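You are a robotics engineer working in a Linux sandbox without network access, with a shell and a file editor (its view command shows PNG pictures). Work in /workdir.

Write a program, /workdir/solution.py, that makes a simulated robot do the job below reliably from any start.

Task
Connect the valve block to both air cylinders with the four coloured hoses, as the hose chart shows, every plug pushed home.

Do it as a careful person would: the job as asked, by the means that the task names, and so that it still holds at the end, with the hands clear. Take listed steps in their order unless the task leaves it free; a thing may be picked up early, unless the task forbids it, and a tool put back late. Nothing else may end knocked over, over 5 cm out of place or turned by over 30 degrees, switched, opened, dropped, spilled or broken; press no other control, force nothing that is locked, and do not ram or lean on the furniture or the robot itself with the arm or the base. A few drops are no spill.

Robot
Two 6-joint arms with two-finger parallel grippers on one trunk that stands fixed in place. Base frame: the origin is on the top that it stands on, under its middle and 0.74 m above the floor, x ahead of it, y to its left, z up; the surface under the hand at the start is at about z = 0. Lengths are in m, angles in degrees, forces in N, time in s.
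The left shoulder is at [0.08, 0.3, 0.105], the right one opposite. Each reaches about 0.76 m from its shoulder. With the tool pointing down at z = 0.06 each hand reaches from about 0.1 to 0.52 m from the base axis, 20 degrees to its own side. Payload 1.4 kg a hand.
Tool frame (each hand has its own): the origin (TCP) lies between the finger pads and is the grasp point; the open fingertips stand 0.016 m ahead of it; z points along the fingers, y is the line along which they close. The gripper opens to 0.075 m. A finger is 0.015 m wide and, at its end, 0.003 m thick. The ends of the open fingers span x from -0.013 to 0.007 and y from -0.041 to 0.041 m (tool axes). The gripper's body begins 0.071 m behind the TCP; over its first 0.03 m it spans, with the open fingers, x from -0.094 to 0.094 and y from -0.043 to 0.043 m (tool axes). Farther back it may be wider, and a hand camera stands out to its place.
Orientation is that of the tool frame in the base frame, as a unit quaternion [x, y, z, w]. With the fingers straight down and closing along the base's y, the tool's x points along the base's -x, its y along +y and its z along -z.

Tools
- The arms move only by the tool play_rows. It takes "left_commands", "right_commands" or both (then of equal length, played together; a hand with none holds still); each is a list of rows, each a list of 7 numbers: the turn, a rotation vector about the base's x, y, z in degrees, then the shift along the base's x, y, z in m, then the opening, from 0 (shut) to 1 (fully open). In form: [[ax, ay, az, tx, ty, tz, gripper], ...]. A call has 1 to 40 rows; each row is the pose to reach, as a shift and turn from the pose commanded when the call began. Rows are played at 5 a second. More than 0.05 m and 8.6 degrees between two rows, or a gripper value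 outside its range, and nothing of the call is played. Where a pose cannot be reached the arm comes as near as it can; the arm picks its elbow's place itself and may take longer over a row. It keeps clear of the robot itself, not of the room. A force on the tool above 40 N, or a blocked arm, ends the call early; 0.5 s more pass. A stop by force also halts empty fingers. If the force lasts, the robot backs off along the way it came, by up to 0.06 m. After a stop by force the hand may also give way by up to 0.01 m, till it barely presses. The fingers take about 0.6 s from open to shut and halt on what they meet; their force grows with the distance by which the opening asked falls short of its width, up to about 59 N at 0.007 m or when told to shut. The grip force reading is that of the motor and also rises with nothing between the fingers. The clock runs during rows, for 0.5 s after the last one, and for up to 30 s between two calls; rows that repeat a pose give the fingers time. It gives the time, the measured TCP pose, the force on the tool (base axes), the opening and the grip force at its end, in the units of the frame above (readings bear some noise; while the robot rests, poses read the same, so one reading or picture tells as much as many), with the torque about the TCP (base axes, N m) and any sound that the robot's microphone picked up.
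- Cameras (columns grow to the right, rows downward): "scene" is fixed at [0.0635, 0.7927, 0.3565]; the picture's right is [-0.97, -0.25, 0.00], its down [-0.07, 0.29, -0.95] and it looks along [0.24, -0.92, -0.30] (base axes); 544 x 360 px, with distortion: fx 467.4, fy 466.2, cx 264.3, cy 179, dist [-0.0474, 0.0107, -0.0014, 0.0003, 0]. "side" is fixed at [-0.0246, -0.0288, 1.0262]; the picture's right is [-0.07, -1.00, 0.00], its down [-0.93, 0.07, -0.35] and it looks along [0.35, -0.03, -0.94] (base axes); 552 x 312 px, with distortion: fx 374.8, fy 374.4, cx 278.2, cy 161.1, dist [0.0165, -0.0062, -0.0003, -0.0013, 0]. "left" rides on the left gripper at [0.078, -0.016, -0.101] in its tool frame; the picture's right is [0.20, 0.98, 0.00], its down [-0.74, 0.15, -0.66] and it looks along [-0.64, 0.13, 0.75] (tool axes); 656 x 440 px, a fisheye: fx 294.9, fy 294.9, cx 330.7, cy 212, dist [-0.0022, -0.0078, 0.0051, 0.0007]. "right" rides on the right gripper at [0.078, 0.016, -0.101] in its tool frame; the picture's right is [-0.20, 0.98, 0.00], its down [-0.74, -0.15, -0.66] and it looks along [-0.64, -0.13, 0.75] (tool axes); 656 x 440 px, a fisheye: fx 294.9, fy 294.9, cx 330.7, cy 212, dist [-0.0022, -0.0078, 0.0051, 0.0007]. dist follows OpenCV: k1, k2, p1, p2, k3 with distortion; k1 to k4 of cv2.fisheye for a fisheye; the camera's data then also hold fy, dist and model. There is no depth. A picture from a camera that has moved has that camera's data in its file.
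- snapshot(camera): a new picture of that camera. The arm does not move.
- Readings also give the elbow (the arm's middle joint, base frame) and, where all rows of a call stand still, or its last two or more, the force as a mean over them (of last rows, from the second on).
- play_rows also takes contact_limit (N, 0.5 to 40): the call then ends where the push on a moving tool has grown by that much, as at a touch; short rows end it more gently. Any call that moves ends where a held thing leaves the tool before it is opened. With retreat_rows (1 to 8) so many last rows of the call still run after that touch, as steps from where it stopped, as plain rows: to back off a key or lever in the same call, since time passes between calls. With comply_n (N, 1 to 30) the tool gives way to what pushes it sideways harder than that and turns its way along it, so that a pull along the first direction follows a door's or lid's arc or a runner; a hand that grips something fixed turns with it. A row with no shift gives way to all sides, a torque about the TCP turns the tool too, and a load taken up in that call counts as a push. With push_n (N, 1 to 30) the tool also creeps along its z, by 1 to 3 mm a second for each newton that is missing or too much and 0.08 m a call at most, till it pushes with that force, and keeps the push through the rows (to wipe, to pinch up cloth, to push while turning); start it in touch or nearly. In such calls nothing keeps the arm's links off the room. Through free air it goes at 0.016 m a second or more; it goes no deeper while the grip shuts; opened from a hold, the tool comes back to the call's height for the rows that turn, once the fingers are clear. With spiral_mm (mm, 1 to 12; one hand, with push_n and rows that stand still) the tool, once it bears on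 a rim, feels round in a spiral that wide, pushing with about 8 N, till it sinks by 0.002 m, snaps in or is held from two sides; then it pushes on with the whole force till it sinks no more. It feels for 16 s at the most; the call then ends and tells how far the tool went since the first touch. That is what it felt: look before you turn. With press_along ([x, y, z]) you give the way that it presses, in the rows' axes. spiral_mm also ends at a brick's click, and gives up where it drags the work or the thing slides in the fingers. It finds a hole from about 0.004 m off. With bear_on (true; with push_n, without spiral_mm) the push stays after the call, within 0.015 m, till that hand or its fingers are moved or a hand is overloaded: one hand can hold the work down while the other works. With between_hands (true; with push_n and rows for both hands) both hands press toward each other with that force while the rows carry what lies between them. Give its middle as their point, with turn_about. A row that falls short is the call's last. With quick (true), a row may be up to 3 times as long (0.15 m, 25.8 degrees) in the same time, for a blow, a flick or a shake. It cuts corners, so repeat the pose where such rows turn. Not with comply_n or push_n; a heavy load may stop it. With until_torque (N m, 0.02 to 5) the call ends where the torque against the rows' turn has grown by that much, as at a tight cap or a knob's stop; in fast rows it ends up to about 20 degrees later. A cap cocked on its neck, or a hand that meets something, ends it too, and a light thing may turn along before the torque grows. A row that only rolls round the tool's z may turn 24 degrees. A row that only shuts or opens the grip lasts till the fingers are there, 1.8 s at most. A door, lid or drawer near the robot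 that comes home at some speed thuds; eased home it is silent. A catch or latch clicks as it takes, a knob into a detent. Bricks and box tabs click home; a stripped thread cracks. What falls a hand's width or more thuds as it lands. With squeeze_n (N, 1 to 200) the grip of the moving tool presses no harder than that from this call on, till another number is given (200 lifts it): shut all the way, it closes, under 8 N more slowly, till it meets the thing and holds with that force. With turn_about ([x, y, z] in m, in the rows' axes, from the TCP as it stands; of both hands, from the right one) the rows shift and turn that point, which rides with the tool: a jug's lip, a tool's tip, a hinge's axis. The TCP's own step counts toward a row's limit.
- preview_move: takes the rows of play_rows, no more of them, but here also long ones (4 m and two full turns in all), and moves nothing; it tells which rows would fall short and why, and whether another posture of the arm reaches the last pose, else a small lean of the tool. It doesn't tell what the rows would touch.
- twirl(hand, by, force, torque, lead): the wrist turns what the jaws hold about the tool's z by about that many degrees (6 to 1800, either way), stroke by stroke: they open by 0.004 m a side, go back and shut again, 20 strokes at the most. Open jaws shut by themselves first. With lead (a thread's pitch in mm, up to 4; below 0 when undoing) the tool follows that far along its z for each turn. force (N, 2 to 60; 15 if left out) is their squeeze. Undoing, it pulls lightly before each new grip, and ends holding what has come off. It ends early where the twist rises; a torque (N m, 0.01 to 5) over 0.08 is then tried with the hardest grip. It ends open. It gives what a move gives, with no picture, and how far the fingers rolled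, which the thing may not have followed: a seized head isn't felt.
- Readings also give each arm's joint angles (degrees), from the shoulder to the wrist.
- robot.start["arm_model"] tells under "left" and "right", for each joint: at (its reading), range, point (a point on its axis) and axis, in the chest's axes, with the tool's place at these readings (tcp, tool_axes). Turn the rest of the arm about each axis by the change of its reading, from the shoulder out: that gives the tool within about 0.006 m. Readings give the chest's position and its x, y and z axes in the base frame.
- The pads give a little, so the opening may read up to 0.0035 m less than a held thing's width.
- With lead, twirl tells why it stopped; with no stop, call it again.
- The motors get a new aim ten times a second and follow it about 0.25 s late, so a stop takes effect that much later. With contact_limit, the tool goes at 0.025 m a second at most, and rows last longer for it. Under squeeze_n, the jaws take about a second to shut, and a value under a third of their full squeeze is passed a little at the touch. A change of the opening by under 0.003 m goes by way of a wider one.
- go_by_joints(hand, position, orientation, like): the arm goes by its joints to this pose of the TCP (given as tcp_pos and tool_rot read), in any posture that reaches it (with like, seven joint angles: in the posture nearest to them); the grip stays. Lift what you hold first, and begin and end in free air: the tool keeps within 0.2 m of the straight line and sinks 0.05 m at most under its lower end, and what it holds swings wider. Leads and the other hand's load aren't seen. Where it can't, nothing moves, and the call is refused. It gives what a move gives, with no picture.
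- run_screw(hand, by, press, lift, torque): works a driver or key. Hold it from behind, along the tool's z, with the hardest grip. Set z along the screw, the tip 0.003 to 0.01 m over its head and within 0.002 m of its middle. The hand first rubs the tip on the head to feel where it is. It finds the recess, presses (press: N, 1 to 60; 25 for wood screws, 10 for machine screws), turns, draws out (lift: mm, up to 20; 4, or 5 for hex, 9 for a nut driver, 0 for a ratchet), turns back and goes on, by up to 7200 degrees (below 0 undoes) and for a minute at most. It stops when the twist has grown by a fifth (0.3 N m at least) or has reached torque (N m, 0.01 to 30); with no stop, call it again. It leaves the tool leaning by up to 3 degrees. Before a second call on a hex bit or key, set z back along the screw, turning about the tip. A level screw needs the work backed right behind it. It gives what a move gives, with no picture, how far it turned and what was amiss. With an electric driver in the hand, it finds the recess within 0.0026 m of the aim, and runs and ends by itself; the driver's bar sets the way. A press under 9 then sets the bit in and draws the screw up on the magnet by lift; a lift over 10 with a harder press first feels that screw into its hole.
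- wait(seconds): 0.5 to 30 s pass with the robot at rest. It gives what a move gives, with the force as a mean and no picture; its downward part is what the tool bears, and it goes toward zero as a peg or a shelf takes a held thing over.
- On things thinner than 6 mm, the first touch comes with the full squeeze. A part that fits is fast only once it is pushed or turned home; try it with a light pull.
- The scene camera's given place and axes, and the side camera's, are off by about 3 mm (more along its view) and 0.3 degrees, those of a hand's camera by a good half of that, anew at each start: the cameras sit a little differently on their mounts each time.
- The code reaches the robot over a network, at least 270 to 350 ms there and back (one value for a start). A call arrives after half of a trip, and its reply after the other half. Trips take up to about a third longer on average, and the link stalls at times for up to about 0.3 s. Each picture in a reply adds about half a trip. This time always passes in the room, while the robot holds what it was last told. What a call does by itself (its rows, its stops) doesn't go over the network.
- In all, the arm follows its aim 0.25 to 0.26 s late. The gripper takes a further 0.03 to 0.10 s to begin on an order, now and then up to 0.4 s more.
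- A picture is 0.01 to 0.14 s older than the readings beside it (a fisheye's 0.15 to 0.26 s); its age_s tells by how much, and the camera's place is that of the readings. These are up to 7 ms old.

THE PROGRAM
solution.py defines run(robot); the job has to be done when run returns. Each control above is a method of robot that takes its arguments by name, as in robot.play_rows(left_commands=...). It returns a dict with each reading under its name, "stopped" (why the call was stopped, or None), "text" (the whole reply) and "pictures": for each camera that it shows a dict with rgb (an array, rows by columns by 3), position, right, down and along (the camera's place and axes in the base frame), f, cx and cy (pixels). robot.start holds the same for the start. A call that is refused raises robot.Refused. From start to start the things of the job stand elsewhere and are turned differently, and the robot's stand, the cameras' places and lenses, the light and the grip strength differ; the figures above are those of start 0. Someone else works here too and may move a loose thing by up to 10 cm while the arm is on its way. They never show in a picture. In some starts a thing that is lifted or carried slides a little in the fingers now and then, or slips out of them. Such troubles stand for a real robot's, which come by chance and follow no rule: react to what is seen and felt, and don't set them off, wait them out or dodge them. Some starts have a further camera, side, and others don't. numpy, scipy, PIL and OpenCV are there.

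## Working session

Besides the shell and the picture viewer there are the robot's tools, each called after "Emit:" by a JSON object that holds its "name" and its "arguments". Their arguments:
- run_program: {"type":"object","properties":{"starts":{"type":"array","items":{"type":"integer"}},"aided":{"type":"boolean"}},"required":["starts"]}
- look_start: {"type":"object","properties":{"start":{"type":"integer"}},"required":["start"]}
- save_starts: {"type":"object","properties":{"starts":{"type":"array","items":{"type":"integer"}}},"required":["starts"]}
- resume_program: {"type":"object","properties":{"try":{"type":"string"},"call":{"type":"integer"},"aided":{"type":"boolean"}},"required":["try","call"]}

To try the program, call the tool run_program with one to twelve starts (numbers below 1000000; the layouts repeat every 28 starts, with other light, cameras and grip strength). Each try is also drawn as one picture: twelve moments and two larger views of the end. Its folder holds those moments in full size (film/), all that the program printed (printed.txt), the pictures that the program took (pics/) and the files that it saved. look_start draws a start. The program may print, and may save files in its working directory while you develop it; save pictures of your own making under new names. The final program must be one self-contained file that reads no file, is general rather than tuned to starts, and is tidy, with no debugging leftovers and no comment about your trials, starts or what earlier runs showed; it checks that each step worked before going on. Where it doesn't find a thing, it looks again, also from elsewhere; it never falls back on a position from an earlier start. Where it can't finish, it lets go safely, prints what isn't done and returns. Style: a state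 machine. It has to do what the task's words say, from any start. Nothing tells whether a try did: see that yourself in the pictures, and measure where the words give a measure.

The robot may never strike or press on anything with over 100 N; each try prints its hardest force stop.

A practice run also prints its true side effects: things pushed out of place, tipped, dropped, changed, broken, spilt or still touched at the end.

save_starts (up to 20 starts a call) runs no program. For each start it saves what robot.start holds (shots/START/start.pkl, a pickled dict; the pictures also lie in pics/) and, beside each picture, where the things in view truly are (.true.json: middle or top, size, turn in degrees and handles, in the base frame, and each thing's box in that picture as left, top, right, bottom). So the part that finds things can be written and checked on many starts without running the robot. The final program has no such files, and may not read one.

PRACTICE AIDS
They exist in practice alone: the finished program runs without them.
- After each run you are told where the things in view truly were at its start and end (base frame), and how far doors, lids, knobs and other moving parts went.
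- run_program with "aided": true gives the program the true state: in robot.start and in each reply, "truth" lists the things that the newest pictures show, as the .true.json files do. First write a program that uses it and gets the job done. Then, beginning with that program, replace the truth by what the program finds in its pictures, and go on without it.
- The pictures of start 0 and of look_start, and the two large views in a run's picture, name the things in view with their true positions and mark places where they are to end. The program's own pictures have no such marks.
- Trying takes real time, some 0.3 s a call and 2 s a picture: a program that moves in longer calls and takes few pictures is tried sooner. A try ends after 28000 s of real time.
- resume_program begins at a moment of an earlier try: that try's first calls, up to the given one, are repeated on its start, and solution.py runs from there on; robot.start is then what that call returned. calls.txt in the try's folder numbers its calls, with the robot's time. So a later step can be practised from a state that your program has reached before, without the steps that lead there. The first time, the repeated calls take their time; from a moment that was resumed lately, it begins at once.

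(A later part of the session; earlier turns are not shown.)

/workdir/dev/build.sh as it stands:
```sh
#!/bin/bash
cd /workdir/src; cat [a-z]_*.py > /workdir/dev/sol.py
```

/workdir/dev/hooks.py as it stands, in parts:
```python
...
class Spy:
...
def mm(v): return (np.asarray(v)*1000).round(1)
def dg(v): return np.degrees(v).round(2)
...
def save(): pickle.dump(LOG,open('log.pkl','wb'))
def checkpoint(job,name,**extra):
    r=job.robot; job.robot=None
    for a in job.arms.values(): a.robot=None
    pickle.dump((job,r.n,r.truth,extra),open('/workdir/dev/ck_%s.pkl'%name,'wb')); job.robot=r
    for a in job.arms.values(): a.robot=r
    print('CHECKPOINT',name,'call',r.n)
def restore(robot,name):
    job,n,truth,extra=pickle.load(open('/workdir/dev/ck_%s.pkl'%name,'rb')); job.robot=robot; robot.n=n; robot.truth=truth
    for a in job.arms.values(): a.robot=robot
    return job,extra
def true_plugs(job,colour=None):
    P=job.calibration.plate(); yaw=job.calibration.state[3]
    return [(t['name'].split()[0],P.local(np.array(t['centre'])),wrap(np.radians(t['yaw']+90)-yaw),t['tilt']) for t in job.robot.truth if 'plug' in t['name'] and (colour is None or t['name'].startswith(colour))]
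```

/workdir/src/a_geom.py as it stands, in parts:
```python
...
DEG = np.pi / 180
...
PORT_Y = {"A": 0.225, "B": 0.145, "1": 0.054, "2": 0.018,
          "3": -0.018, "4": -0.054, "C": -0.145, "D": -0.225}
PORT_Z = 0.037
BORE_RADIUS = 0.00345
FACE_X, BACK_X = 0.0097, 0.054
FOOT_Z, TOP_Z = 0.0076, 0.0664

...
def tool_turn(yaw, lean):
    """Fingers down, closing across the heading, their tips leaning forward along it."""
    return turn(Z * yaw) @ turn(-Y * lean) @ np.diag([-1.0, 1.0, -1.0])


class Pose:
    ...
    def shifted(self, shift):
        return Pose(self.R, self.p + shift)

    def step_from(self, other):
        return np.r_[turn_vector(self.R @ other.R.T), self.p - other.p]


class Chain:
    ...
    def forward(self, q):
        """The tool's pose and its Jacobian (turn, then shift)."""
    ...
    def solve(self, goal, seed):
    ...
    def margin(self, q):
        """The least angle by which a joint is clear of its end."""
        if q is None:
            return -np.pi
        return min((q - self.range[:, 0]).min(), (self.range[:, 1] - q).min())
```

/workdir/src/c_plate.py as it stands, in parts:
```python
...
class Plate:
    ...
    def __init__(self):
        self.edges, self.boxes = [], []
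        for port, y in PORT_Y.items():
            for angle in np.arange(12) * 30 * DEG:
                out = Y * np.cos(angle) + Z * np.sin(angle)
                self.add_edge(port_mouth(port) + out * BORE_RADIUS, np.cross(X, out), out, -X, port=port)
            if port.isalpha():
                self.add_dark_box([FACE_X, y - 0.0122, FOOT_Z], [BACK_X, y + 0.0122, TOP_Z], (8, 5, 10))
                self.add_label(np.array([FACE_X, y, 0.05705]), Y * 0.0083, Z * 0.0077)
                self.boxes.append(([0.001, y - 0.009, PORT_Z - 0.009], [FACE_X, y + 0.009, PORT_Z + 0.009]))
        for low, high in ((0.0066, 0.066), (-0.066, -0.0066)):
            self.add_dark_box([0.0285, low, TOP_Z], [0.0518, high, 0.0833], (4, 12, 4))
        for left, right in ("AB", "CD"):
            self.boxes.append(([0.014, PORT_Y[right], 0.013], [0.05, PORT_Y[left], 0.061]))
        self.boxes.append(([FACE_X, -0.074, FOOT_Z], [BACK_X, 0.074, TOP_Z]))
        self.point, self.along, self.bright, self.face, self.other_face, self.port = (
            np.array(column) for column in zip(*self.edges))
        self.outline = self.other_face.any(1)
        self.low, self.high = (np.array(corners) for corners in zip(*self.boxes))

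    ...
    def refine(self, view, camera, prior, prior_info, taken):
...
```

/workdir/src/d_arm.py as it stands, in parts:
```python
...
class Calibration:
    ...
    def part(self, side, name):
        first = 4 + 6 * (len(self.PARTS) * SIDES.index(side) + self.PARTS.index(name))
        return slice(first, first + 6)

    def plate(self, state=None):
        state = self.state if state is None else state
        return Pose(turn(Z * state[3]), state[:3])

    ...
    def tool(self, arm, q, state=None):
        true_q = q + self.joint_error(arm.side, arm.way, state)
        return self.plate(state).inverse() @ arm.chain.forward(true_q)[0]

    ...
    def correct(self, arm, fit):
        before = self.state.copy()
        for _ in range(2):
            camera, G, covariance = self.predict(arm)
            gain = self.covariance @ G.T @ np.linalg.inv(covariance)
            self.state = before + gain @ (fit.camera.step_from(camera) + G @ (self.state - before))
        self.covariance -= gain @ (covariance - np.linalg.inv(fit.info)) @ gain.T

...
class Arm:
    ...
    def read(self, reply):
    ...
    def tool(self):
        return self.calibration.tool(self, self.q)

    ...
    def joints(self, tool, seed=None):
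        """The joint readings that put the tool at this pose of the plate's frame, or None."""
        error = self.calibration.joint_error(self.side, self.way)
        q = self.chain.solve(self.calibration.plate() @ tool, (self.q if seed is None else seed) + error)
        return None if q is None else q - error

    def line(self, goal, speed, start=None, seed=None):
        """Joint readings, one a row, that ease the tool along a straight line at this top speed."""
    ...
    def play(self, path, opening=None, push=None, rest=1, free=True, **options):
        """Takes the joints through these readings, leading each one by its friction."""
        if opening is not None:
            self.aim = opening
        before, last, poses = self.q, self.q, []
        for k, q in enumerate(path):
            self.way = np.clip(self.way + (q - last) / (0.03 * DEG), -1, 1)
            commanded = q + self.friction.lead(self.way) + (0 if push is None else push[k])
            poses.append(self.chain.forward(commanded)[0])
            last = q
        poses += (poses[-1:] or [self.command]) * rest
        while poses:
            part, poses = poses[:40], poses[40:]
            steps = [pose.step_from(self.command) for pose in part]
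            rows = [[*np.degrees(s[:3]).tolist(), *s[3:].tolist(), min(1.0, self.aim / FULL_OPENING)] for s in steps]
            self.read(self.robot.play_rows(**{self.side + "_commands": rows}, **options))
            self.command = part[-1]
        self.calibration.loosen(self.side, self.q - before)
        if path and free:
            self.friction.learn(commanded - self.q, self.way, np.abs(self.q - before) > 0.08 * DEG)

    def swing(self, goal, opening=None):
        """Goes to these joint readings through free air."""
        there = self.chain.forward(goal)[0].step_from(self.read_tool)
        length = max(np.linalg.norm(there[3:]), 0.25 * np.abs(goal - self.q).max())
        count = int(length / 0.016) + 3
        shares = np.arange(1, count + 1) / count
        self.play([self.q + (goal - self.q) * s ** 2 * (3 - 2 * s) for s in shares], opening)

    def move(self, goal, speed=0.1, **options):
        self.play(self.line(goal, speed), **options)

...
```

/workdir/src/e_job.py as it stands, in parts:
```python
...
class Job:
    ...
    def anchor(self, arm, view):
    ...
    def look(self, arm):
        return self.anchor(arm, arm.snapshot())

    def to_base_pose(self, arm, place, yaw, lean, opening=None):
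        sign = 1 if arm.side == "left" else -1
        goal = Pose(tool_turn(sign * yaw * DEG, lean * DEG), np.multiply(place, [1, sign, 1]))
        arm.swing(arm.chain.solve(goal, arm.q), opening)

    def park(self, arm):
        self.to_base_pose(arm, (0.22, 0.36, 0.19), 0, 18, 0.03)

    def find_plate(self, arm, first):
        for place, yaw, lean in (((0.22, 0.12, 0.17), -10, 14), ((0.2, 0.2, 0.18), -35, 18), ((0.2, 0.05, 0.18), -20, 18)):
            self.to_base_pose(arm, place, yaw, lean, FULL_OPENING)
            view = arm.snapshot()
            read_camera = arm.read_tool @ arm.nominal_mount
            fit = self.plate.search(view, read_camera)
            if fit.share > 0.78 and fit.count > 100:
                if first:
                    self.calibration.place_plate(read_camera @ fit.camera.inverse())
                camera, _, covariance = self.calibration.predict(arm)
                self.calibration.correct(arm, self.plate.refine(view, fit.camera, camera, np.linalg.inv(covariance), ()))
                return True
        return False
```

View /workdir/dev/z.png

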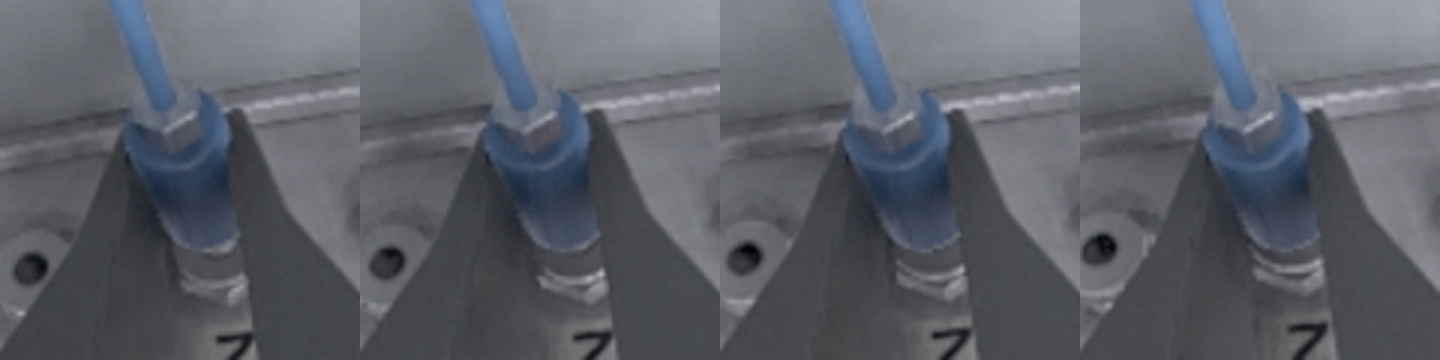

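```bash
cd /workdir; cat > solution.py <<'EOF'
import sys; sys.path.insert(0,'/workdir/dev')
from hooks import *
K=np.array([80,80,80,10,10,10.])
D=[]
def lead(job,arm,q,F,r):
    P=job.calibration.plate(); tool,J=arm.chain.forward(q); F=P.R@F; r=P.R@r
    return J.T@np.r_[np.cross(r,F),F]/K
def run(robot):
    robot=Spy(robot); job,ex=restore(robot,'a1'); arm=job.arms['right']; pre=ex['pre']
    arm.move(pre.shifted(X*0.016),0.02,free=False)
    last=0
    for k,F in enumerate([2,4,6,8,10,12,14,16,18,20,22,24,26,16,8,0,-4,-8,-12,0]):
        e=arm.tool.step_from(pre)
        goal=pre.shifted(X*e[3]); q=arm.joints(goal)
        r=np.array([0.03,0,-0.011])
        path=[q]*3; push=[lead(job,arm,q,X*(last+(F-last)*s),r) for s in (1/3,2/3,1)]; last=F
        arm.play(path,push=push,free=False,rest=2)
        e=arm.tool.step_from(pre); print(F,dg(e[:3]),mm(e[3:]),arm.force,arm.reply['right_moment'],arm.opening,dg(q-arm.q))
        D.append((arm.chain.solve(arm.command,q),arm.q.copy(),arm.force,arm.reply['right_moment'],arm.chain.forward(arm.q)[1]))
        if k in (4,8,12,18): job.look(arm); print([(mm(p),dg(h),t) for c,p,h,t in true_plugs(job,'blue')][1:])
    checkpoint(job,'a2',pre=pre); pickle.dump(D,open('D.pkl','wb'))
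    save()
EOF
```

```text
(no output)
```

Emit:
{"name": "resume_program", "arguments": {"try": "009_start0", "call": 29, "aided": true}}

```text
start 0: the program crashed; ended at 91 s after 22 calls; force stops 0; side effects: air blue hose b is still touched; picture: runs/011_start0/film.png
truly, at the start (base frame, m): yellow air hose middle [0.218, 0.183, 0.003]; yellow hose plug middle [0.329, 0.164, 0.008], turned -121.0 degrees; yellow hose plug middle [0.288, 0.095, 0.008], turned -121.0 degrees; blue air hose middle [0.285, -0.012, 0.003]; blue hose plug middle [0.398, -0.003, 0.008], turned -106.0 degrees; blue hose plug middle [0.376, -0.08, 0.008], turned -106.0 degrees; black air hose middle [0.304, -0.148, 0.003]; black hose plug middle [0.414, -0.12, 0.008], turned -97.0 degrees; black hose plug middle [0.405, -0.199, 0.008], turned -97.0 degrees; red air hose middle [0.191, -0.303, 0.003]; red hose plug middle [0.281, -0.235, 0.008], turned -74.0 degrees; red hose plug middle [0.303, -0.312, 0.008], turned -74.0 degrees; small yellow cylinder middle [0.36, 0.285, 0.035], turned -83.0 degrees; small yellow cylinder middle [0.435, 0.375, 0.035], turned -88.0 degrees; small yellow cylinder middle [0.34, 0.375, 0.035], turned -93.0 degrees; small yellow cylinder middle [0.265, 0.285, 0.035], turned -96.0 degrees
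truly, at the end (base frame, m): yellow air hose middle [0.218, 0.183, 0.003]; yellow hose plug middle [0.329, 0.164, 0.008], turned -121.0 degrees; yellow hose plug middle [0.288, 0.095, 0.008], turned -121.0 degrees; blue air hose middle [0.289, -0.035, 0.005]; blue hose plug middle [0.403, 0.001, 0.008], turned -87.0 degrees; blue hose plug middle [0.385, -0.075, 0.008], turned -86.0 degrees; black air hose middle [0.304, -0.148, 0.003]; black hose plug middle [0.414, -0.12, 0.008], turned -97.0 degrees; black hose plug middle [0.405, -0.199, 0.008], turned -97.0 degrees; red air hose middle [0.191, -0.303, 0.003]; red hose plug middle [0.281, -0.235, 0.008], turned -74.0 degrees; red hose plug middle [0.303, -0.312, 0.008], turned -74.0 degrees; small yellow cylinder middle [0.245, 0.375, 0.035], turned -86.0 degrees; small yellow cylinder middle [0.265, 0.285, 0.035], turned -96.0 degrees; small yellow cylinder middle [0.34, 0.375, 0.035], turned -93.0 degrees; small yellow cylinder middle [0.36, 0.285, 0.035], turned -83.0 degrees
08, 0.08, 0.04] 0.0136 [ 0.23 -0.21  0.3  -0.29  0.35 -0.33]
  look 1 right 264 0.88 innov [-0.07 -0.07  0.16] [-0.2  0.8 -0.1]
[(array([-14.9,  23.3,  37.4]), np.float64(0.68), 90)]
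   ## 42 76.0 None ['stops so far: 1']
20 [ 0.57 -0.35 -0.56] [22.8  0.4  0.7] [-1.4  3.7 -5.3] [-0.08, 0.24, 0.05] 0.0136 [ 0.13  0.28 -0.38  0.42  0.1  -0.52]
   ## 43 78.0 None ['stops so far: 1']
22 [ 0.54 -0.23 -0.79] [22.4 -0.2  0.4] [-6.4  2.  -5.5] [0.01, 0.14, 0.11] 0.0136 [ 0.08  0.38 -0.5   0.58  0.04 -0.8 ]
   ## 44 79.9 None ['stops so far: 1']
24 [ 0.75 -0.37 -1.21] [23.2 -0.2  0.8] [-7.3  2.6 -6.1] [0.0, 0.28, 0.1] 0.0135 [ 0.18  0.4  -0.51  0.57  0.01 -1.14]
   ## 45 81.9 None ['stops so far: 1']
26 [ 1.05 -0.49 -1.51] [24.4 -0.3  1.2] [-6.9  5.6 -8.4] [-0.07, 0.3, 0.1] 0.0135 [ 0.27  0.57 -0.71  0.79  0.12 -1.41]
  look 2 right 265 0.88 innov [-0.08  0.43  0.32] [-1.7  0.5 -0.9]
[(array([-13.9,  24.5,  37.5]), np.float64(-0.13), 90)]
   ## 47 84.5 None ['stops so far: 1']
16 [ 0.21  1.08 -0.62] [20.8  0.8 -1.3] [-7.3 -2.  -2.7] [0.08, 0.01, 0.0] 0.0136 [ 0.03 -0.55  0.7  -1.19  0.52 -0.85]
   ## 48 86.4 None ['stops so far: 1']
8 [-0.05  1.19  0.92] [18.2  3.9 -1.7] [6.6 1.8 4.4] [0.03, 0.0, -0.04] 0.0136 [-0.34 -0.84  1.01 -1.28  0.8   0.35]
   ## 49 88.3 None ['stops so far: 1']
0 [-0.7   1.62  1.75] [10.8  4.1 -3.9] [ 7.6 -2.  10.3] [0.07, -0.4, -0.11] 0.0136 [-0.76 -0.72  0.45 -1.31  0.65  0.69]
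   ## 50 90.2 None ['stops so far: 1']
-4 [-3.37 11.03  5.08] [-40.4  -0.5 -28.6] [ 2.3 -1.5 10.9] [-0.04, -0.45, -0.07] 0.0136 [-2.59 -2.02 -2.4  -6.29  4.38  1.44]
Traceback (most recent call last):
  File "solution.py", line 17, in run
    arm.play(path,push=push,free=False,rest=2)
    ~~~~~~~~^^^^^^^^^^^^^^^^^^^^^^^^^^^^^^^^^^
  File "/workdir/dev/sol.py", line 553, in play
    self.read(self.robot.play_rows(**{self.side + "_commands": rows}, **options))
              ~~~~~~~~~~~~~~~~~~~~^^^^^^^^^^^^^^^^^^^^^^^^^^^^^^^^^^^^^^^^^^^^^^
  File "/workdir/dev/hooks.py", line 10, in g
    r=f(**kw); s.n+=1
Refused: row 1 steps farther than a row can; nothing moved
```

```bash
cd /workdir; cat runs/011_start0/printed.txt
```

```text
2 [ 0.09 -0.28 -0.13] [16.4 -0.1  0.4] [-3.5 -0.3 -0.8] [-0.15, 0.09, 0.05] 0.0136 [ 0.04  0.11 -0.18  0.29 -0.15 -0.2 ]
4 [ 0.03 -0.14 -0.06] [19.  -0.2  0.2] [-8.6 -2.7 -2.3] [0.02, -0.03, 0.0] 0.0136 [ 0.2  -0.32  0.54  0.01  0.05  0.31]
6 [ 0.17 -0.5  -0.15] [22.9 -0.7  0.5] [-7.9 -1.3 -1.7] [-0.02, 0.08, 0.0] 0.0136 [ 0.31 -0.16  0.22  0.5  -0.06  0.21]
8 [-0.1  -0.39 -0.02] [24.9 -0.6  0.5] [-11.1  -1.6  -1.5] [0.03, -0.06, -0.04] 0.0136 [ 0.06 -0.03  0.07  0.27 -0.25  0.19]
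10 [ 0.01 -0.39 -0.07] [26.  -0.5  0.9] [-13.2  -2.3  -1.3] [0.07, -0.03, -0.04] 0.0136 [ 0.1   0.18 -0.15  0.31 -0.2  -0.05]
  look 0 right 267 0.88 innov [-0.07  0.6   0.33] [-2.6  0.3 -0.3]
[(array([-14.1,  22.4,  37.5]), np.float64(0.53), 90)]
   ## 37 67.5 stopped in row 5 (right hand): the arm was blocked; the commanded pose is now the measured one ['stops so far: 1', 'stopped in row 5 (right hand): the arm was blocked; the commanded pose is now the measured one']
12 [0.14 0.82 0.18] [20.4  0.1 -1. ] [ 0.2  0.1 -0.1] [-0.01, 0.11, 0.03] 0.0136 [-0.09 -0.05 -0.04 -0.69  0.49 -0.04]
   ## 38 69.5 None ['stops so far: 1']
14 [ 0.33  0.47 -0.23] [21.3 -0.3 -0.7] [ 1.6  2.5 -0.1] [0.05, 0.15, 0.01] 0.0136 [ 0.21 -0.34  0.43 -0.33  0.53 -0.13]
   ## 39 71.5 None ['stops so far: 1']
16 [ 0.41  0.1  -0.39] [21.7 -0.2 -0.4] [ 0.5  2.  -3.8] [0.05, 0.22, 0.06] 0.0136 [ 0.2   0.01 -0.12  0.17  0.31 -0.16]
   ## 40 73.4 None ['stops so far: 1']
18 [ 0.22  0.46 -0.41] [21.5 -0.8 -0.6] [-6.3 -1.7 -2.7] [0.08, 0.08, 0.04] 0.0136 [ 0.23 -0.21  0.3  -0.29  0.35 -0.33]
  look 1 right 264 0.88 innov [-0.07 -0.07  0.16] [-0.2  0.8 -0.1]
[(array([-14.9,  23.3,  37.4]), np.float64(0.68), 90)]
   ## 42 76.0 None ['stops so far: 1']
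20 [ 0.57 -0.35 -0.56] [22.8  0.4  0.7] [-1.4  3.7 -5.3] [-0.08, 0.24, 0.05] 0.0136 [ 0.13  0.28 -0.38  0.42  0.1  -0.52]
   ## 43 78.0 None ['stops so far: 1']
22 [ 0.54 -0.23 -0.79] [22.4 -0.2  0.4] [-6.4  2.  -5.5] [0.01, 0.14, 0.11] 0.0136 [ 0.08  0.38 -0.5   0.58  0.04 -0.8 ]
   ## 44 79.9 None ['stops so far: 1']
24 [ 0.75 -0.37 -1.21] [23.2 -0.2  0.8] [-7.3  2.6 -6.1] [0.0, 0.28, 0.1] 0.0135 [ 0.18  0.4  -0.51  0.57  0.01 -1.14]
   ## 45 81.9 None ['stops so far: 1']
26 [ 1.05 -0.49 -1.51] [24.4 -0.3  1.2] [-6.9  5.6 -8.4] [-0.07, 0.3, 0.1] 0.0135 [ 0.27  0.57 -0.71  0.79  0.12 -1.41]
  look 2 right 265 0.88 innov [-0.08  0.43  0.32] [-1.7  0.5 -0.9]
[(array([-13.9,  24.5,  37.5]), np.float64(-0.13), 90)]
   ## 47 84.5 None ['stops so far: 1']
16 [ 0.21  1.08 -0.62] [20.8  0.8 -1.3] [-7.3 -2.  -2.7] [0.08, 0.01, 0.0] 0.0136 [ 0.03 -0.55  0.7  -1.19  0.52 -0.85]
   ## 48 86.4 None ['stops so far: 1']
8 [-0.05  1.19  0.92] [18.2  3.9 -1.7] [6.6 1.8 4.4] [0.03, 0.0, -0.04] 0.0136 [-0.34 -0.84  1.01 -1.28  0.8   0.35]
   ## 49 88.3 None ['stops so far: 1']
0 [-0.7   1.62  1.75] [10.8  4.1 -3.9] [ 7.6 -2.  10.3] [0.07, -0.4, -0.11] 0.0136 [-0.76 -0.72  0.45 -1.31  0.65  0.69]
   ## 50 90.2 None ['stops so far: 1']
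-4 [-3.37 11.03  5.08] [-40.4  -0.5 -28.6] [ 2.3 -1.5 10.9] [-0.04, -0.45, -0.07] 0.0136 [-2.59 -2.02 -2.4  -6.29  4.38  1.44]
Traceback (most recent call last):
  File "solution.py", line 17, in run
    arm.play(path,push=push,free=False,rest=2)
    ~~~~~~~~^^^^^^^^^^^^^^^^^^^^^^^^^^^^^^^^^^
  File "/workdir/dev/sol.py", line 553, in play
    self.read(self.robot.play_rows(**{self.side + "_commands": rows}, **options))
              ~~~~~~~~~~~~~~~~~~~~^^^^^^^^^^^^^^^^^^^^^^^^^^^^^^^^^^^^^^^^^^^^^^
  File "/workdir/dev/hooks.py", line 10, in g
    r=f(**kw); s.n+=1
Refused: row 1 steps farther than a row can; nothing moved
```

```bash
cd /workdir; cat > solution.py <<'EOF'
import sys; sys.path.insert(0,'/workdir/dev')
from hooks import *
def run(robot):
    robot=Spy(robot); job,ex=restore(robot,'a1'); arm=job.arms['right']; pre=ex['pre']
    arm.move(pre.shifted(X*0.016),0.02,free=False)
    way=(job.calibration.plate().R@X).tolist()
    for F in (10,15,20,25,30):
        r=robot.play_rows(right_commands=[[0,0,0,0,0,0,0]]*15,push_n=F,press_along=way); arm.read(r)
        e=arm.tool.step_from(pre); print(F,dg(e[:3]),mm(e[3:]),arm.force,arm.reply['right_moment'],arm.opening)
        job.look(arm); print([(mm(p),dg(h),t) for c,p,h,t in true_plugs(job,'blue')][1:])
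    save()
EOF
```

```text
(no output)
```

Emit:
{"name": "resume_program", "arguments": {"try": "009_start0", "call": 29, "aided": true}}

```text
start 0: the program ran to its end; ended at 75 s after 11 calls; force stops 1, the hardest at 41 N; side effects: air blue hose b is still touched; picture: runs/012_start0/film.png
truly, at the start (base frame, m): yellow air hose middle [0.218, 0.183, 0.003]; yellow hose plug middle [0.329, 0.164, 0.008], turned -121.0 degrees; yellow hose plug middle [0.288, 0.095, 0.008], turned -121.0 degrees; blue air hose middle [0.285, -0.012, 0.003]; blue hose plug middle [0.398, -0.003, 0.008], turned -106.0 degrees; blue hose plug middle [0.376, -0.08, 0.008], turned -106.0 degrees; black air hose middle [0.304, -0.148, 0.003]; black hose plug middle [0.414, -0.12, 0.008], turned -97.0 degrees; black hose plug middle [0.405, -0.199, 0.008], turned -97.0 degrees; red air hose middle [0.191, -0.303, 0.003]; red hose plug middle [0.281, -0.235, 0.008], turned -74.0 degrees; red hose plug middle [0.303, -0.312, 0.008], turned -74.0 degrees; small yellow cylinder middle [0.36, 0.285, 0.035], turned -83.0 degrees; small yellow cylinder middle [0.435, 0.375, 0.035], turned -88.0 degrees; small yellow cylinder middle [0.34, 0.375, 0.035], turned -93.0 degrees; small yellow cylinder middle [0.265, 0.285, 0.035], turned -96.0 degrees
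truly, at the end (base frame, m): yellow air hose middle [0.218, 0.183, 0.003]; yellow hose plug middle [0.329, 0.164, 0.008], turned -121.0 degrees; yellow hose plug middle [0.288, 0.095, 0.008], turned -121.0 degrees; blue air hose middle [0.321, -0.054, 0.026]; blue hose plug middle [0.404, 0.005, 0.008], turned -87.0 degrees; blue hose plug middle [0.44, -0.073, 0.043], turned -89.0 degrees; black air hose middle [0.304, -0.148, 0.003]; black hose plug middle [0.414, -0.12, 0.008], turned -97.0 degrees; black hose plug middle [0.405, -0.199, 0.008], turned -97.0 degrees; red air hose middle [0.191, -0.303, 0.003]; red hose plug middle [0.281, -0.235, 0.008], turned -74.0 degrees; red hose plug middle [0.303, -0.312, 0.008], turned -74.0 degrees; small yellow cylinder middle [0.245, 0.375, 0.035], turned -86.0 degrees; small yellow cylinder middle [0.265, 0.285, 0.035], turned -96.0 degrees; small yellow cylinder middle [0.34, 0.375, 0.035], turned -93.0 degrees; hose chart middle [0.631, -0.183, 0.133], turned -91.0 degrees
10 [-1.25  5.81  1.6 ] [23.6 -1.3  3. ] [-11.2  -2.4   2.7] [-0.06, -0.22, -0.06] 0.0135
  look 0 right 267 0.9 innov [0.05 0.28 0.23] [-1.4  0.6  0.1]
[(array([-15.9,  21.3,  39.6]), np.float64(1.36), 84)]
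15 [-2.09 12.7   2.83] [25.4 -1.3  6.2] [-17.7  -2.6   5.7] [-0.02, -0.4, -0.09] 0.0136
  look 1 right 269 0.91 innov [0.01 0.1  0.15] [-1.1  0.3  0.2]
[(array([-15.5,  22. ,  42. ]), np.float64(2.51), 77)]
20 [-3.45 20.3   3.52] [27.8 -1.2 10.1] [-22.3  -3.1   5. ] [-0.05, -0.44, -0.13] 0.0136
  look 2 right 282 0.92 innov [0.18 0.15 0.02] [-0.9  0.5 -0.2]
[(array([-15.1,  21.9,  43.5]), np.float64(2.37), 74)]
   ## 37 72.3 stopped in row 15 (right hand): the force on the tool passed its limit at 41 N (the readings are from after the stop); the commanded pose is now the measured one ['stops so far: 1, the hardest at 41 N', 'stopped in row 15 (right hand): the force on the tool passed its limit at 41 N (the readings are from after the stop); the commanded pose is now the measured one']
25 [-3.82 27.52  2.7 ] [20.6  0.  16.4] [9.8 5.3 5.7] [0.01, -0.12, -0.01] 0.0136
  look 3 right 158 0.54 innov [ 0.1  -0.12  0.19] [2.3 1.  0.3]
[(array([-18.1,  21.9,  45.5]), np.float64(1.37), 69)]
   ## 39 74.2 None ['right hand out of reach, approached as far as the arm can: row 1 (row 1: joint 4 at its end (1 is at the shoulder); short by 0.0 m and 0.0 degrees)', 'stops so far: 1, the hardest at 41 N']
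30 [-3.95 27.4   2.78] [20.7  0.1 16.2] [5.6 3.5 5.3] [-0.06, -0.23, -0.02] 0.0136
  look 4 right 163 0.55 innov [ 0.12 -0.08  0.14] [2.  0.8 0.3]
[(array([-18.1,  21.9,  45.5]), np.float64(1.37), 69)]
```

```bash
cd /workdir; cat runs/012_start0/printed.txt
```

```text
10 [-1.25  5.81  1.6 ] [23.6 -1.3  3. ] [-11.2  -2.4   2.7] [-0.06, -0.22, -0.06] 0.0135
  look 0 right 267 0.9 innov [0.05 0.28 0.23] [-1.4  0.6  0.1]
[(array([-15.9,  21.3,  39.6]), np.float64(1.36), 84)]
15 [-2.09 12.7   2.83] [25.4 -1.3  6.2] [-17.7  -2.6   5.7] [-0.02, -0.4, -0.09] 0.0136
  look 1 right 269 0.91 innov [0.01 0.1  0.15] [-1.1  0.3  0.2]
[(array([-15.5,  22. ,  42. ]), np.float64(2.51), 77)]
20 [-3.45 20.3   3.52] [27.8 -1.2 10.1] [-22.3  -3.1   5. ] [-0.05, -0.44, -0.13] 0.0136
  look 2 right 282 0.92 innov [0.18 0.15 0.02] [-0.9  0.5 -0.2]
[(array([-15.1,  21.9,  43.5]), np.float64(2.37), 74)]
   ## 37 72.3 stopped in row 15 (right hand): the force on the tool passed its limit at 41 N (the readings are from after the stop); the commanded pose is now the measured one ['stops so far: 1, the hardest at 41 N', 'stopped in row 15 (right hand): the force on the tool passed its limit at 41 N (the readings are from after the stop); the commanded pose is now the measured one']
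25 [-3.82 27.52  2.7 ] [20.6  0.  16.4] [9.8 5.3 5.7] [0.01, -0.12, -0.01] 0.0136
  look 3 right 158 0.54 innov [ 0.1  -0.12  0.19] [2.3 1.  0.3]
[(array([-18.1,  21.9,  45.5]), np.float64(1.37), 69)]
   ## 39 74.2 None ['right hand out of reach, approached as far as the arm can: row 1 (row 1: joint 4 at its end (1 is at the shoulder); short by 0.0 m and 0.0 degrees)', 'stops so far: 1, the hardest at 41 N']
30 [-3.95 27.4   2.78] [20.7  0.1 16.2] [5.6 3.5 5.3] [-0.06, -0.23, -0.02] 0.0136
  look 4 right 163 0.55 innov [ 0.12 -0.08  0.14] [2.  0.8 0.3]
[(array([-18.1,  21.9,  45.5]), np.float64(1.37), 69)]
```

```bash
cd /workdir; python3 - <<'EOF'
s=open('src/d_arm.py').read()
s=s.replace("""            self.command = part[-1]
""","""            self.command = part[-1]
            if self.reply["stopped"]:
                self.command, free = self.read_tool, False
                break
""")
open('src/d_arm.py','w').write(s)
EOF
bash dev/build.sh
cat > solution.py <<'EOF'
import sys; sys.path.insert(0,'/workdir/dev')
from hooks import *
K=np.array([80,80,80,10,10,10.])
def lead(job,arm,q,F,r):
    P=job.calibration.plate(); tool,J=arm.chain.forward(q); F=P.R@F; r=P.R@r
    return J.T@np.r_[np.cross(r,F),F]/K
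def run(robot):
    robot=Spy(robot); job,ex=restore(robot,'a1'); arm=job.arms['right']; pre=ex['pre']
    arm.move(pre.shifted(X*0.016),0.02,free=False)
    r=np.array([0.03,0,-0.011])
    def push(Fs,depth,**o):
        q=arm.joints(pre.shifted(X*depth))
        arm.play([q]*len(Fs),push=[lead(job,arm,q,X*F,r) for F in Fs],free=False,rest=0,**o)
        e=arm.tool.step_from(pre); print(Fs,o,dg(e[:3]),mm(e[3:]),arm.force,arm.reply['right_moment'],arm.opening,dg(q-arm.q))
    def look(): job.look(arm); print([(mm(p),dg(h),t) for c,p,h,t in true_plugs(job,'blue')][1:])
    push([2,4,6,6],0.021)
    push([8,10,12,14,14,14,14,14],0.026,comply_n=30); look()
    if not arm.reply['stopped']:
        for F in (18,22,26,30):
            push([F-2,F,F,F,F],0.028,comply_n=30); look()
            if arm.reply['stopped']: break
    save()
EOF
```

```text
(no output)
```

Emit:
{"name": "resume_program", "arguments": {"try": "009_start0", "call": 29, "aided": true}}

```text
start 0: the program ran to its end; ended at 65 s after 8 calls; force stops 0; side effects: air blue hose b is still touched; picture: runs/013_start0/film.png
truly, at the start (base frame, m): yellow air hose middle [0.218, 0.183, 0.003]; yellow hose plug middle [0.329, 0.164, 0.008], turned -121.0 degrees; yellow hose plug middle [0.288, 0.095, 0.008], turned -121.0 degrees; blue air hose middle [0.285, -0.012, 0.003]; blue hose plug middle [0.398, -0.003, 0.008], turned -106.0 degrees; blue hose plug middle [0.376, -0.08, 0.008], turned -106.0 degrees; black air hose middle [0.304, -0.148, 0.003]; black hose plug middle [0.414, -0.12, 0.008], turned -97.0 degrees; black hose plug middle [0.405, -0.199, 0.008], turned -97.0 degrees; red air hose middle [0.191, -0.303, 0.003]; red hose plug middle [0.281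, -0.235, 0.008], turned -74.0 degrees; red hose plug middle [0.303, -0.312, 0.008], turned -74.0 degrees; small yellow cylinder middle [0.36, 0.285, 0.035], turned -83.0 degrees; small yellow cylinder middle [0.435, 0.375, 0.035], turned -88.0 degrees; small yellow cylinder middle [0.34, 0.375, 0.035], turned -93.0 degrees; small yellow cylinder middle [0.265, 0.285, 0.035], turned -96.0 degrees
truly, at the end (base frame, m): yellow air hose middle [0.218, 0.183, 0.003]; yellow hose plug middle [0.329, 0.164, 0.008], turned -121.0 degrees; yellow hose plug middle [0.288, 0.095, 0.008], turned -121.0 degrees; blue air hose middle [0.325, -0.051, 0.012]; blue hose plug middle [0.405, 0.003, 0.008], turned -88.0 degrees; blue hose plug middle [0.448, -0.072, 0.036], turned -90.0 degrees; black air hose middle [0.304, -0.148, 0.003]; black hose plug middle [0.414, -0.12, 0.008], turned -97.0 degrees; black hose plug middle [0.405, -0.199, 0.008], turned -97.0 degrees; red air hose middle [0.191, -0.303, 0.003]; red hose plug middle [0.281, -0.235, 0.008], turned -74.0 degrees; red hose plug middle [0.303, -0.312, 0.008], turned -74.0 degrees; small yellow cylinder middle [0.245, 0.375, 0.035], turned -86.0 degrees; small yellow cylinder middle [0.265, 0.285, 0.035], turned -96.0 degrees; small yellow cylinder middle [0.34, 0.375, 0.035], turned -93.0 degrees; hose chart middle [0.631, -0.183, 0.133], turned -91.0 degrees
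[2, 4, 6, 6] {} [-0.1  -0.5   0.03] [23.5 -0.5  0.3] [-8.8 -2.4 -1.8] [-0.03, -0.01, -0.05] 0.0136 [ 0.1  -0.07  0.05  0.43 -0.29  0.26]
   ## 32 59.0 None ['heard: snap']
[8, 10, 12, 14, 14, 14, 14, 14] {'comply_n': 30} [ 0.09 -1.44 -0.29] [31.4 -0.7  0.9] [-18.3  -2.7  -2.5] [0.01, 0.08, -0.07] 0.0136 [ 0.19  0.2  -0.42  1.51 -0.7   0.17]
  look 0 right 271 0.87 innov [-0.09  0.79  0.49] [-3.4  0.3 -0.5]
[(array([-9.2, 22.8, 37.5]), np.float64(0.65), 90)]
[16, 18, 18, 18, 18] {'comply_n': 30} [-0.23 -0.31  0.06] [29.1 -0.8 -0.7] [-21.3  -0.5  -0.1] [-0.02, -0.07, -0.07] 0.0135 [ 0.04 -0.02 -0.2   0.38 -0.3   0.12]
  look 1 right 267 0.87 innov [-0.03  0.27  0.16] [-1.4  0.6 -0.1]
[(array([-9.4, 23.6, 37.6]), np.float64(0.85), 90)]
   ## 36 64.8 stopped in row 5 (right hand): the arm was blocked; the commanded pose is now the measured one ['stops so far: 1', 'stopped in row 5 (right hand): the arm was blocked; the commanded pose is now the measured one']
[20, 22, 22, 22, 22] {'comply_n': 30} [0.19 1.45 0.37] [23.5  0.5 -2.3] [-0.5 -0.9 -2.9] [-0.02, 0.15, 0.05] 0.0136 [ 0.01 -0.24  0.15 -1.02  1.07  0.01]
  look 2 right 265 0.86 innov [ 0.27 -0.83 -0.37] [2.7 0.2 0.1]
[(array([-8.9, 22.8, 37.5]), np.float64(0.68), 89)]
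```

```bash
cd /workdir; cat > solution.py <<'EOF'
import sys; sys.path.insert(0,'/workdir/dev')
from hooks import *
K=np.array([80,80,80,10,10,10.])
def lead(job,arm,q,F,r):
    P=job.calibration.plate(); tool,J=arm.chain.forward(q); F=P.R@F; r=P.R@r
    return J.T@np.r_[np.cross(r,F),F]/K
def run(robot):
    robot=Spy(robot); job,ex=restore(robot,'a1'); arm=job.arms['right']; pre=ex['pre']
    r=np.array([0.03,0,-0.011])
    for dy,dz in [(a,0) for a in (-4,-3,-2,-1,0,1,2,3,4)]+[(0,a) for a in (-4,-3,-2,-1,1,2,3,4)]:
        p=pre.shifted(np.array([0,dy,dz])/1000)
        arm.move(p.shifted(X*0.004),0.03)
        arm.move(p.shifted(X*0.0145),0.02); e0=arm.tool.step_from(pre)
        q=arm.joints(p.shifted(X*0.019))
        path=arm.line(p.shifted(X*0.019),0.01); 
        arm.play(path,free=False); e1=arm.tool.step_from(pre)
        Fs=[1.5,3,4.5,5]
        arm.play([q]*len(Fs),push=[lead(job,arm,q,X*F,r) for F in Fs],free=False,rest=1)
        e=arm.tool.step_from(pre); print(dy,dz,mm(e0[3:]),mm(e1[3:]),mm(e[3:]),dg(e[:3]),arm.force)
        Fs=[3,1,0]
        arm.play([q]*len(Fs),push=[lead(job,arm,q,X*F,r) for F in Fs],free=False,rest=0)
        arm.move(arm.tool.shifted(-X*0.02),0.03,free=False)
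    job.look(arm); print([(mm(p),dg(h),t) for c,p,h,t in true_plugs(job,'blue')][1:],mm(arm.tool.p))
    save()
EOF
```

```text
(no output)
```

Emit:
{"name": "resume_program", "arguments": {"try": "009_start0", "call": 29, "aided": true}}

```text
start 0: the program ran to its end; ended at 259 s after 103 calls; force stops 0; side effects: air blue hose b is still touched; picture: runs/014_start0/film.png
truly, at the start (base frame, m): yellow air hose middle [0.218, 0.183, 0.003]; yellow hose plug middle [0.329, 0.164, 0.008], turned -121.0 degrees; yellow hose plug middle [0.288, 0.095, 0.008], turned -121.0 degrees; blue air hose middle [0.285, -0.012, 0.003]; blue hose plug middle [0.398, -0.003, 0.008], turned -106.0 degrees; blue hose plug middle [0.376, -0.08, 0.008], turned -106.0 degrees; black air hose middle [0.304, -0.148, 0.003]; black hose plug middle [0.414, -0.12, 0.008], turned -97.0 degrees; black hose plug middle [0.405, -0.199, 0.008], turned -97.0 degrees; red air hose middle [0.191, -0.303, 0.003]; red hose plug middle [0.281, -0.235, 0.008], turned -74.0 degrees; red hose plug middle [0.303, -0.312, 0.008], turned -74.0 degrees; small yellow cylinder middle [0.36, 0.285, 0.035], turned -83.0 degrees; small yellow cylinder middle [0.435, 0.375, 0.035], turned -88.0 degrees; small yellow cylinder middle [0.34, 0.375, 0.035], turned -93.0 degrees; small yellow cylinder middle [0.265, 0.285, 0.035], turned -96.0 degrees
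truly, at the end (base frame, m): yellow air hose middle [0.218, 0.183, 0.003]; yellow hose plug middle [0.329, 0.164, 0.008], turned -121.0 degrees; yellow hose plug middle [0.288, 0.095, 0.008], turned -121.0 degrees; blue air hose middle [0.306, -0.047, 0.011]; blue hose plug middle [0.402, 0.001, 0.008], turned -89.0 degrees; blue hose plug middle [0.417, -0.075, 0.035], turned -90.0 degrees; black air hose middle [0.304, -0.148, 0.003]; black hose plug middle [0.414, -0.12, 0.008], turned -97.0 degrees; black hose plug middle [0.405, -0.199, 0.008], turned -97.0 degrees; red air hose middle [0.191, -0.303, 0.003]; red hose plug middle [0.281, -0.235, 0.008], turned -74.0 degrees; red hose plug middle [0.303, -0.312, 0.008], turned -74.0 degrees; small yellow cylinder middle [0.245, 0.375, 0.035], turned -86.0 degrees; small yellow cylinder middle [0.265, 0.285, 0.035], turned -96.0 degrees; small yellow cylinder middle [0.34, 0.375, 0.035], turned -93.0 degrees; small yellow cylinder middle [0.36, 0.285, 0.035], turned -83.0 degrees
-4 0 [13.8 -3.3  0.7] [14.  -3.6 -0.8] [15.5 -4.   0.1] [0.1  0.79 0.35] [-9.  -1.3 -0.5]
-3 0 [13.3 -1.4 -0. ] [14.3 -4.  -2.1] [15.7 -4.  -1.3] [-0.58  0.99  0.31] [-9.2 -1.6 -0.5]
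-2 0 [14.5 -0.6  0.6] [16.6 -0.2  0.4] [20.8 -0.4  0.5] [ 0.3  -0.43  0.13] [-5.  0. -2.]
-1 0 [14.4 -0.6 -0. ] [16.1 -0.   0.8] [22.6 -0.2  0.8] [ 0.12 -0.48 -0.03] [-7.8 -0.8 -1. ]
0 0 [13.   1.  -0.9] [15.2 -0.5 -0.2] [22.6 -0.3  0.7] [ 0.11 -0.46 -0.15] [-6.2 -0.8 -1. ]
1 0 [13.   0.8 -1.7] [14.4  0.2 -1.6] [15.7 -0.3 -1.2] [-0.55  0.56  0.06] [-8.1 -1.2 -0.1]
2 0 [14.   4.4 -0.5] [14.7  2.2 -0.7] [15.7  2.1 -0.2] [-0.03  0.59  0.33] [-10.2  -1.3   0.1]
3 0 [13.7  2.6  0.9] [14.5  2.4 -1.2] [16.1  2.2 -0.3] [-0.52  0.53  0.13] [-4.   2.  -0.1]
4 0 [12.5  5.4 -0.1] [14.6  3.6 -1.3] [15.8  3.2 -0.8] [-0.14  0.58  0.31] [-7.9  0.4  0.9]
0 -4 [14.1 -0.3 -3.8] [14.4 -0.5 -5.4] [15.8 -0.8 -5.1] [-0.37  0.71  0.29] [-6.5  1.  -0.2]
0 -3 [14.3  0.9 -3.9] [14.6 -0.5 -3.9] [15.8 -1.1 -3.7] [-0.25  0.59  0.36] [-10.5  -1.4  -1.2]
0 -2 [14.2 -0.4 -2.6] [14.5 -0.5 -3.1] [15.6 -0.4 -3.3] [-0.23  0.69  0.17] [-8.2 -1.8  0.8]
0 -1 [13.9  0.7 -1. ] [14.7  0.3 -1.2] [22.6 -0.1  0.4] [-0.13 -0.83 -0.09] [-8.1 -3.1 -1.4]
0 1 [13.6  0.3  0.9] [16.8 -0.2  1.1] [21.  -1.3  1.7] [ 0.19 -0.16 -0.21] [-3.   1.1 -1.2]
0 2 [14.7  1.1  1.6] [16.7 -0.3  0.6] [21.5 -0.5  1. ] [ 0.22 -0.35 -0.33] [-3.8  1.  -3.4]
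0 3 [13.7  0.   3.2] [14.7 -0.3  2.4] [20.2 -0.6  1.5] [-0.17  0.17  0.12] [-4.9 -0.6 -0.5]
0 4 [14.1  0.8  3.8] [14.4  0.3  3.2] [19.  -0.4  1.8] [ 0.04 -0.05  0.29] [-2.8  2.2 -2.3]
  look 0 right 253 0.9 innov [-0.11  0.15 -0.08] [-0.3 -0.2 -1. ]
[(array([-39. ,  18.2,  36.3]), np.float64(0.17), 89)] [-49.6  16.   46.4]
```

```bash
cd /workdir; cat runs/014_start0/printed.txt | head -5
```

```text
-4 0 [13.8 -3.3  0.7] [14.  -3.6 -0.8] [15.5 -4.   0.1] [0.1  0.79 0.35] [-9.  -1.3 -0.5]
-3 0 [13.3 -1.4 -0. ] [14.3 -4.  -2.1] [15.7 -4.  -1.3] [-0.58  0.99  0.31] [-9.2 -1.6 -0.5]
-2 0 [14.5 -0.6  0.6] [16.6 -0.2  0.4] [20.8 -0.4  0.5] [ 0.3  -0.43  0.13] [-5.  0. -2.]
-1 0 [14.4 -0.6 -0. ] [16.1 -0.   0.8] [22.6 -0.2  0.8] [ 0.12 -0.48 -0.03] [-7.8 -0.8 -1. ]
0 0 [13.   1.  -0.9] [15.2 -0.5 -0.2] [22.6 -0.3  0.7] [ 0.11 -0.46 -0.15] [-6.2 -0.8 -1. ]
```

```bash
cd /workdir; python3 - <<'EOF'
s=open('src/a_geom.py').read()
s=s.replace("PORT_Z = 0.037","PORT_Z = 0.036").replace("FOOT_Z, TOP_Z = 0.0076, 0.0664","FOOT_Z, TOP_Z = 0.0066, 0.0654")
open('src/a_geom.py','w').write(s)
s=open('src/c_plate.py').read()
s=s.replace("0.05705","0.05605").replace("0.0833]","0.0823]").replace("PORT_Y[right], 0.013], [0.05, PORT_Y[left], 0.061]","PORT_Y[right], 0.012], [0.05, PORT_Y[left], 0.06]")
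open('src/c_plate.py','w').write(s)
s=open('src/e_job.py').read()
s=s.replace("""                self.calibration.correct(arm, self.plate.refine(view, fit.camera, camera, np.linalg.inv(covariance), ()))
                return True
        return False""","""                self.calibration.correct(arm, self.plate.refine(view, fit.camera, camera, np.linalg.inv(covariance), ()))
                return self.anchor(arm, view)
            print('no plate', fit.share, fit.count); self.anchor(arm, view) if 0 else None
        return None""")
open('src/e_job.py','w').write(s)
EOF
bash dev/build.sh
cat > solution.py <<'EOF'
import sys; sys.path.insert(0,'/workdir/dev')
from hooks import *
def run(robot):
    robot=Spy(robot); job=Job(robot); rng=np.random.default_rng(int(robot.start['left_tcp_pos'][0]*1e4))
    job.park(job.arms['right']); first=True
    for side,cols in (('left',('yellow','blue')),('right',('black','red','black'))):
        arm=job.arms[side]; job.tag='find'; t=time.process_time()
        ok=job.find_plate(arm,first); print(side,bool(ok),job.calibration.state[:4].round(3),round(time.process_time()-t,1))
        if ok:
            first=False; job.tag='survey'; seen={}
            for place,yaw,lean in (((0.18,0.2,0.18),-15,15),((0.24,0.3,0.18),5,15)):
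                job.to_base_pose(arm,place,yaw,lean,0.028); job.look(arm)
                for c,p,h,t in true_plugs(job): seen[c,round(p[1],2)]=(c,p,h)
            job.tag='hover'; done=[]
            for col in cols:
                for c,p,h in rng.permutation(np.array([v for v in seen.values() if v[0]==col and not any(np.linalg.norm(v[1]-d)<0.02 for d in done)]+[(None,)*3],object)):
                    if c is None: continue
                    q=arm.joints(Pose(tool_turn(h,22*DEG),p*[1,1,0]+Z*0.095))
                    if arm.chain.margin(q)>4*DEG: arm.swing(q); job.look(arm); done.append(p); break
        job.park(arm)
    save()
EOF
```

```text
(no output)
```

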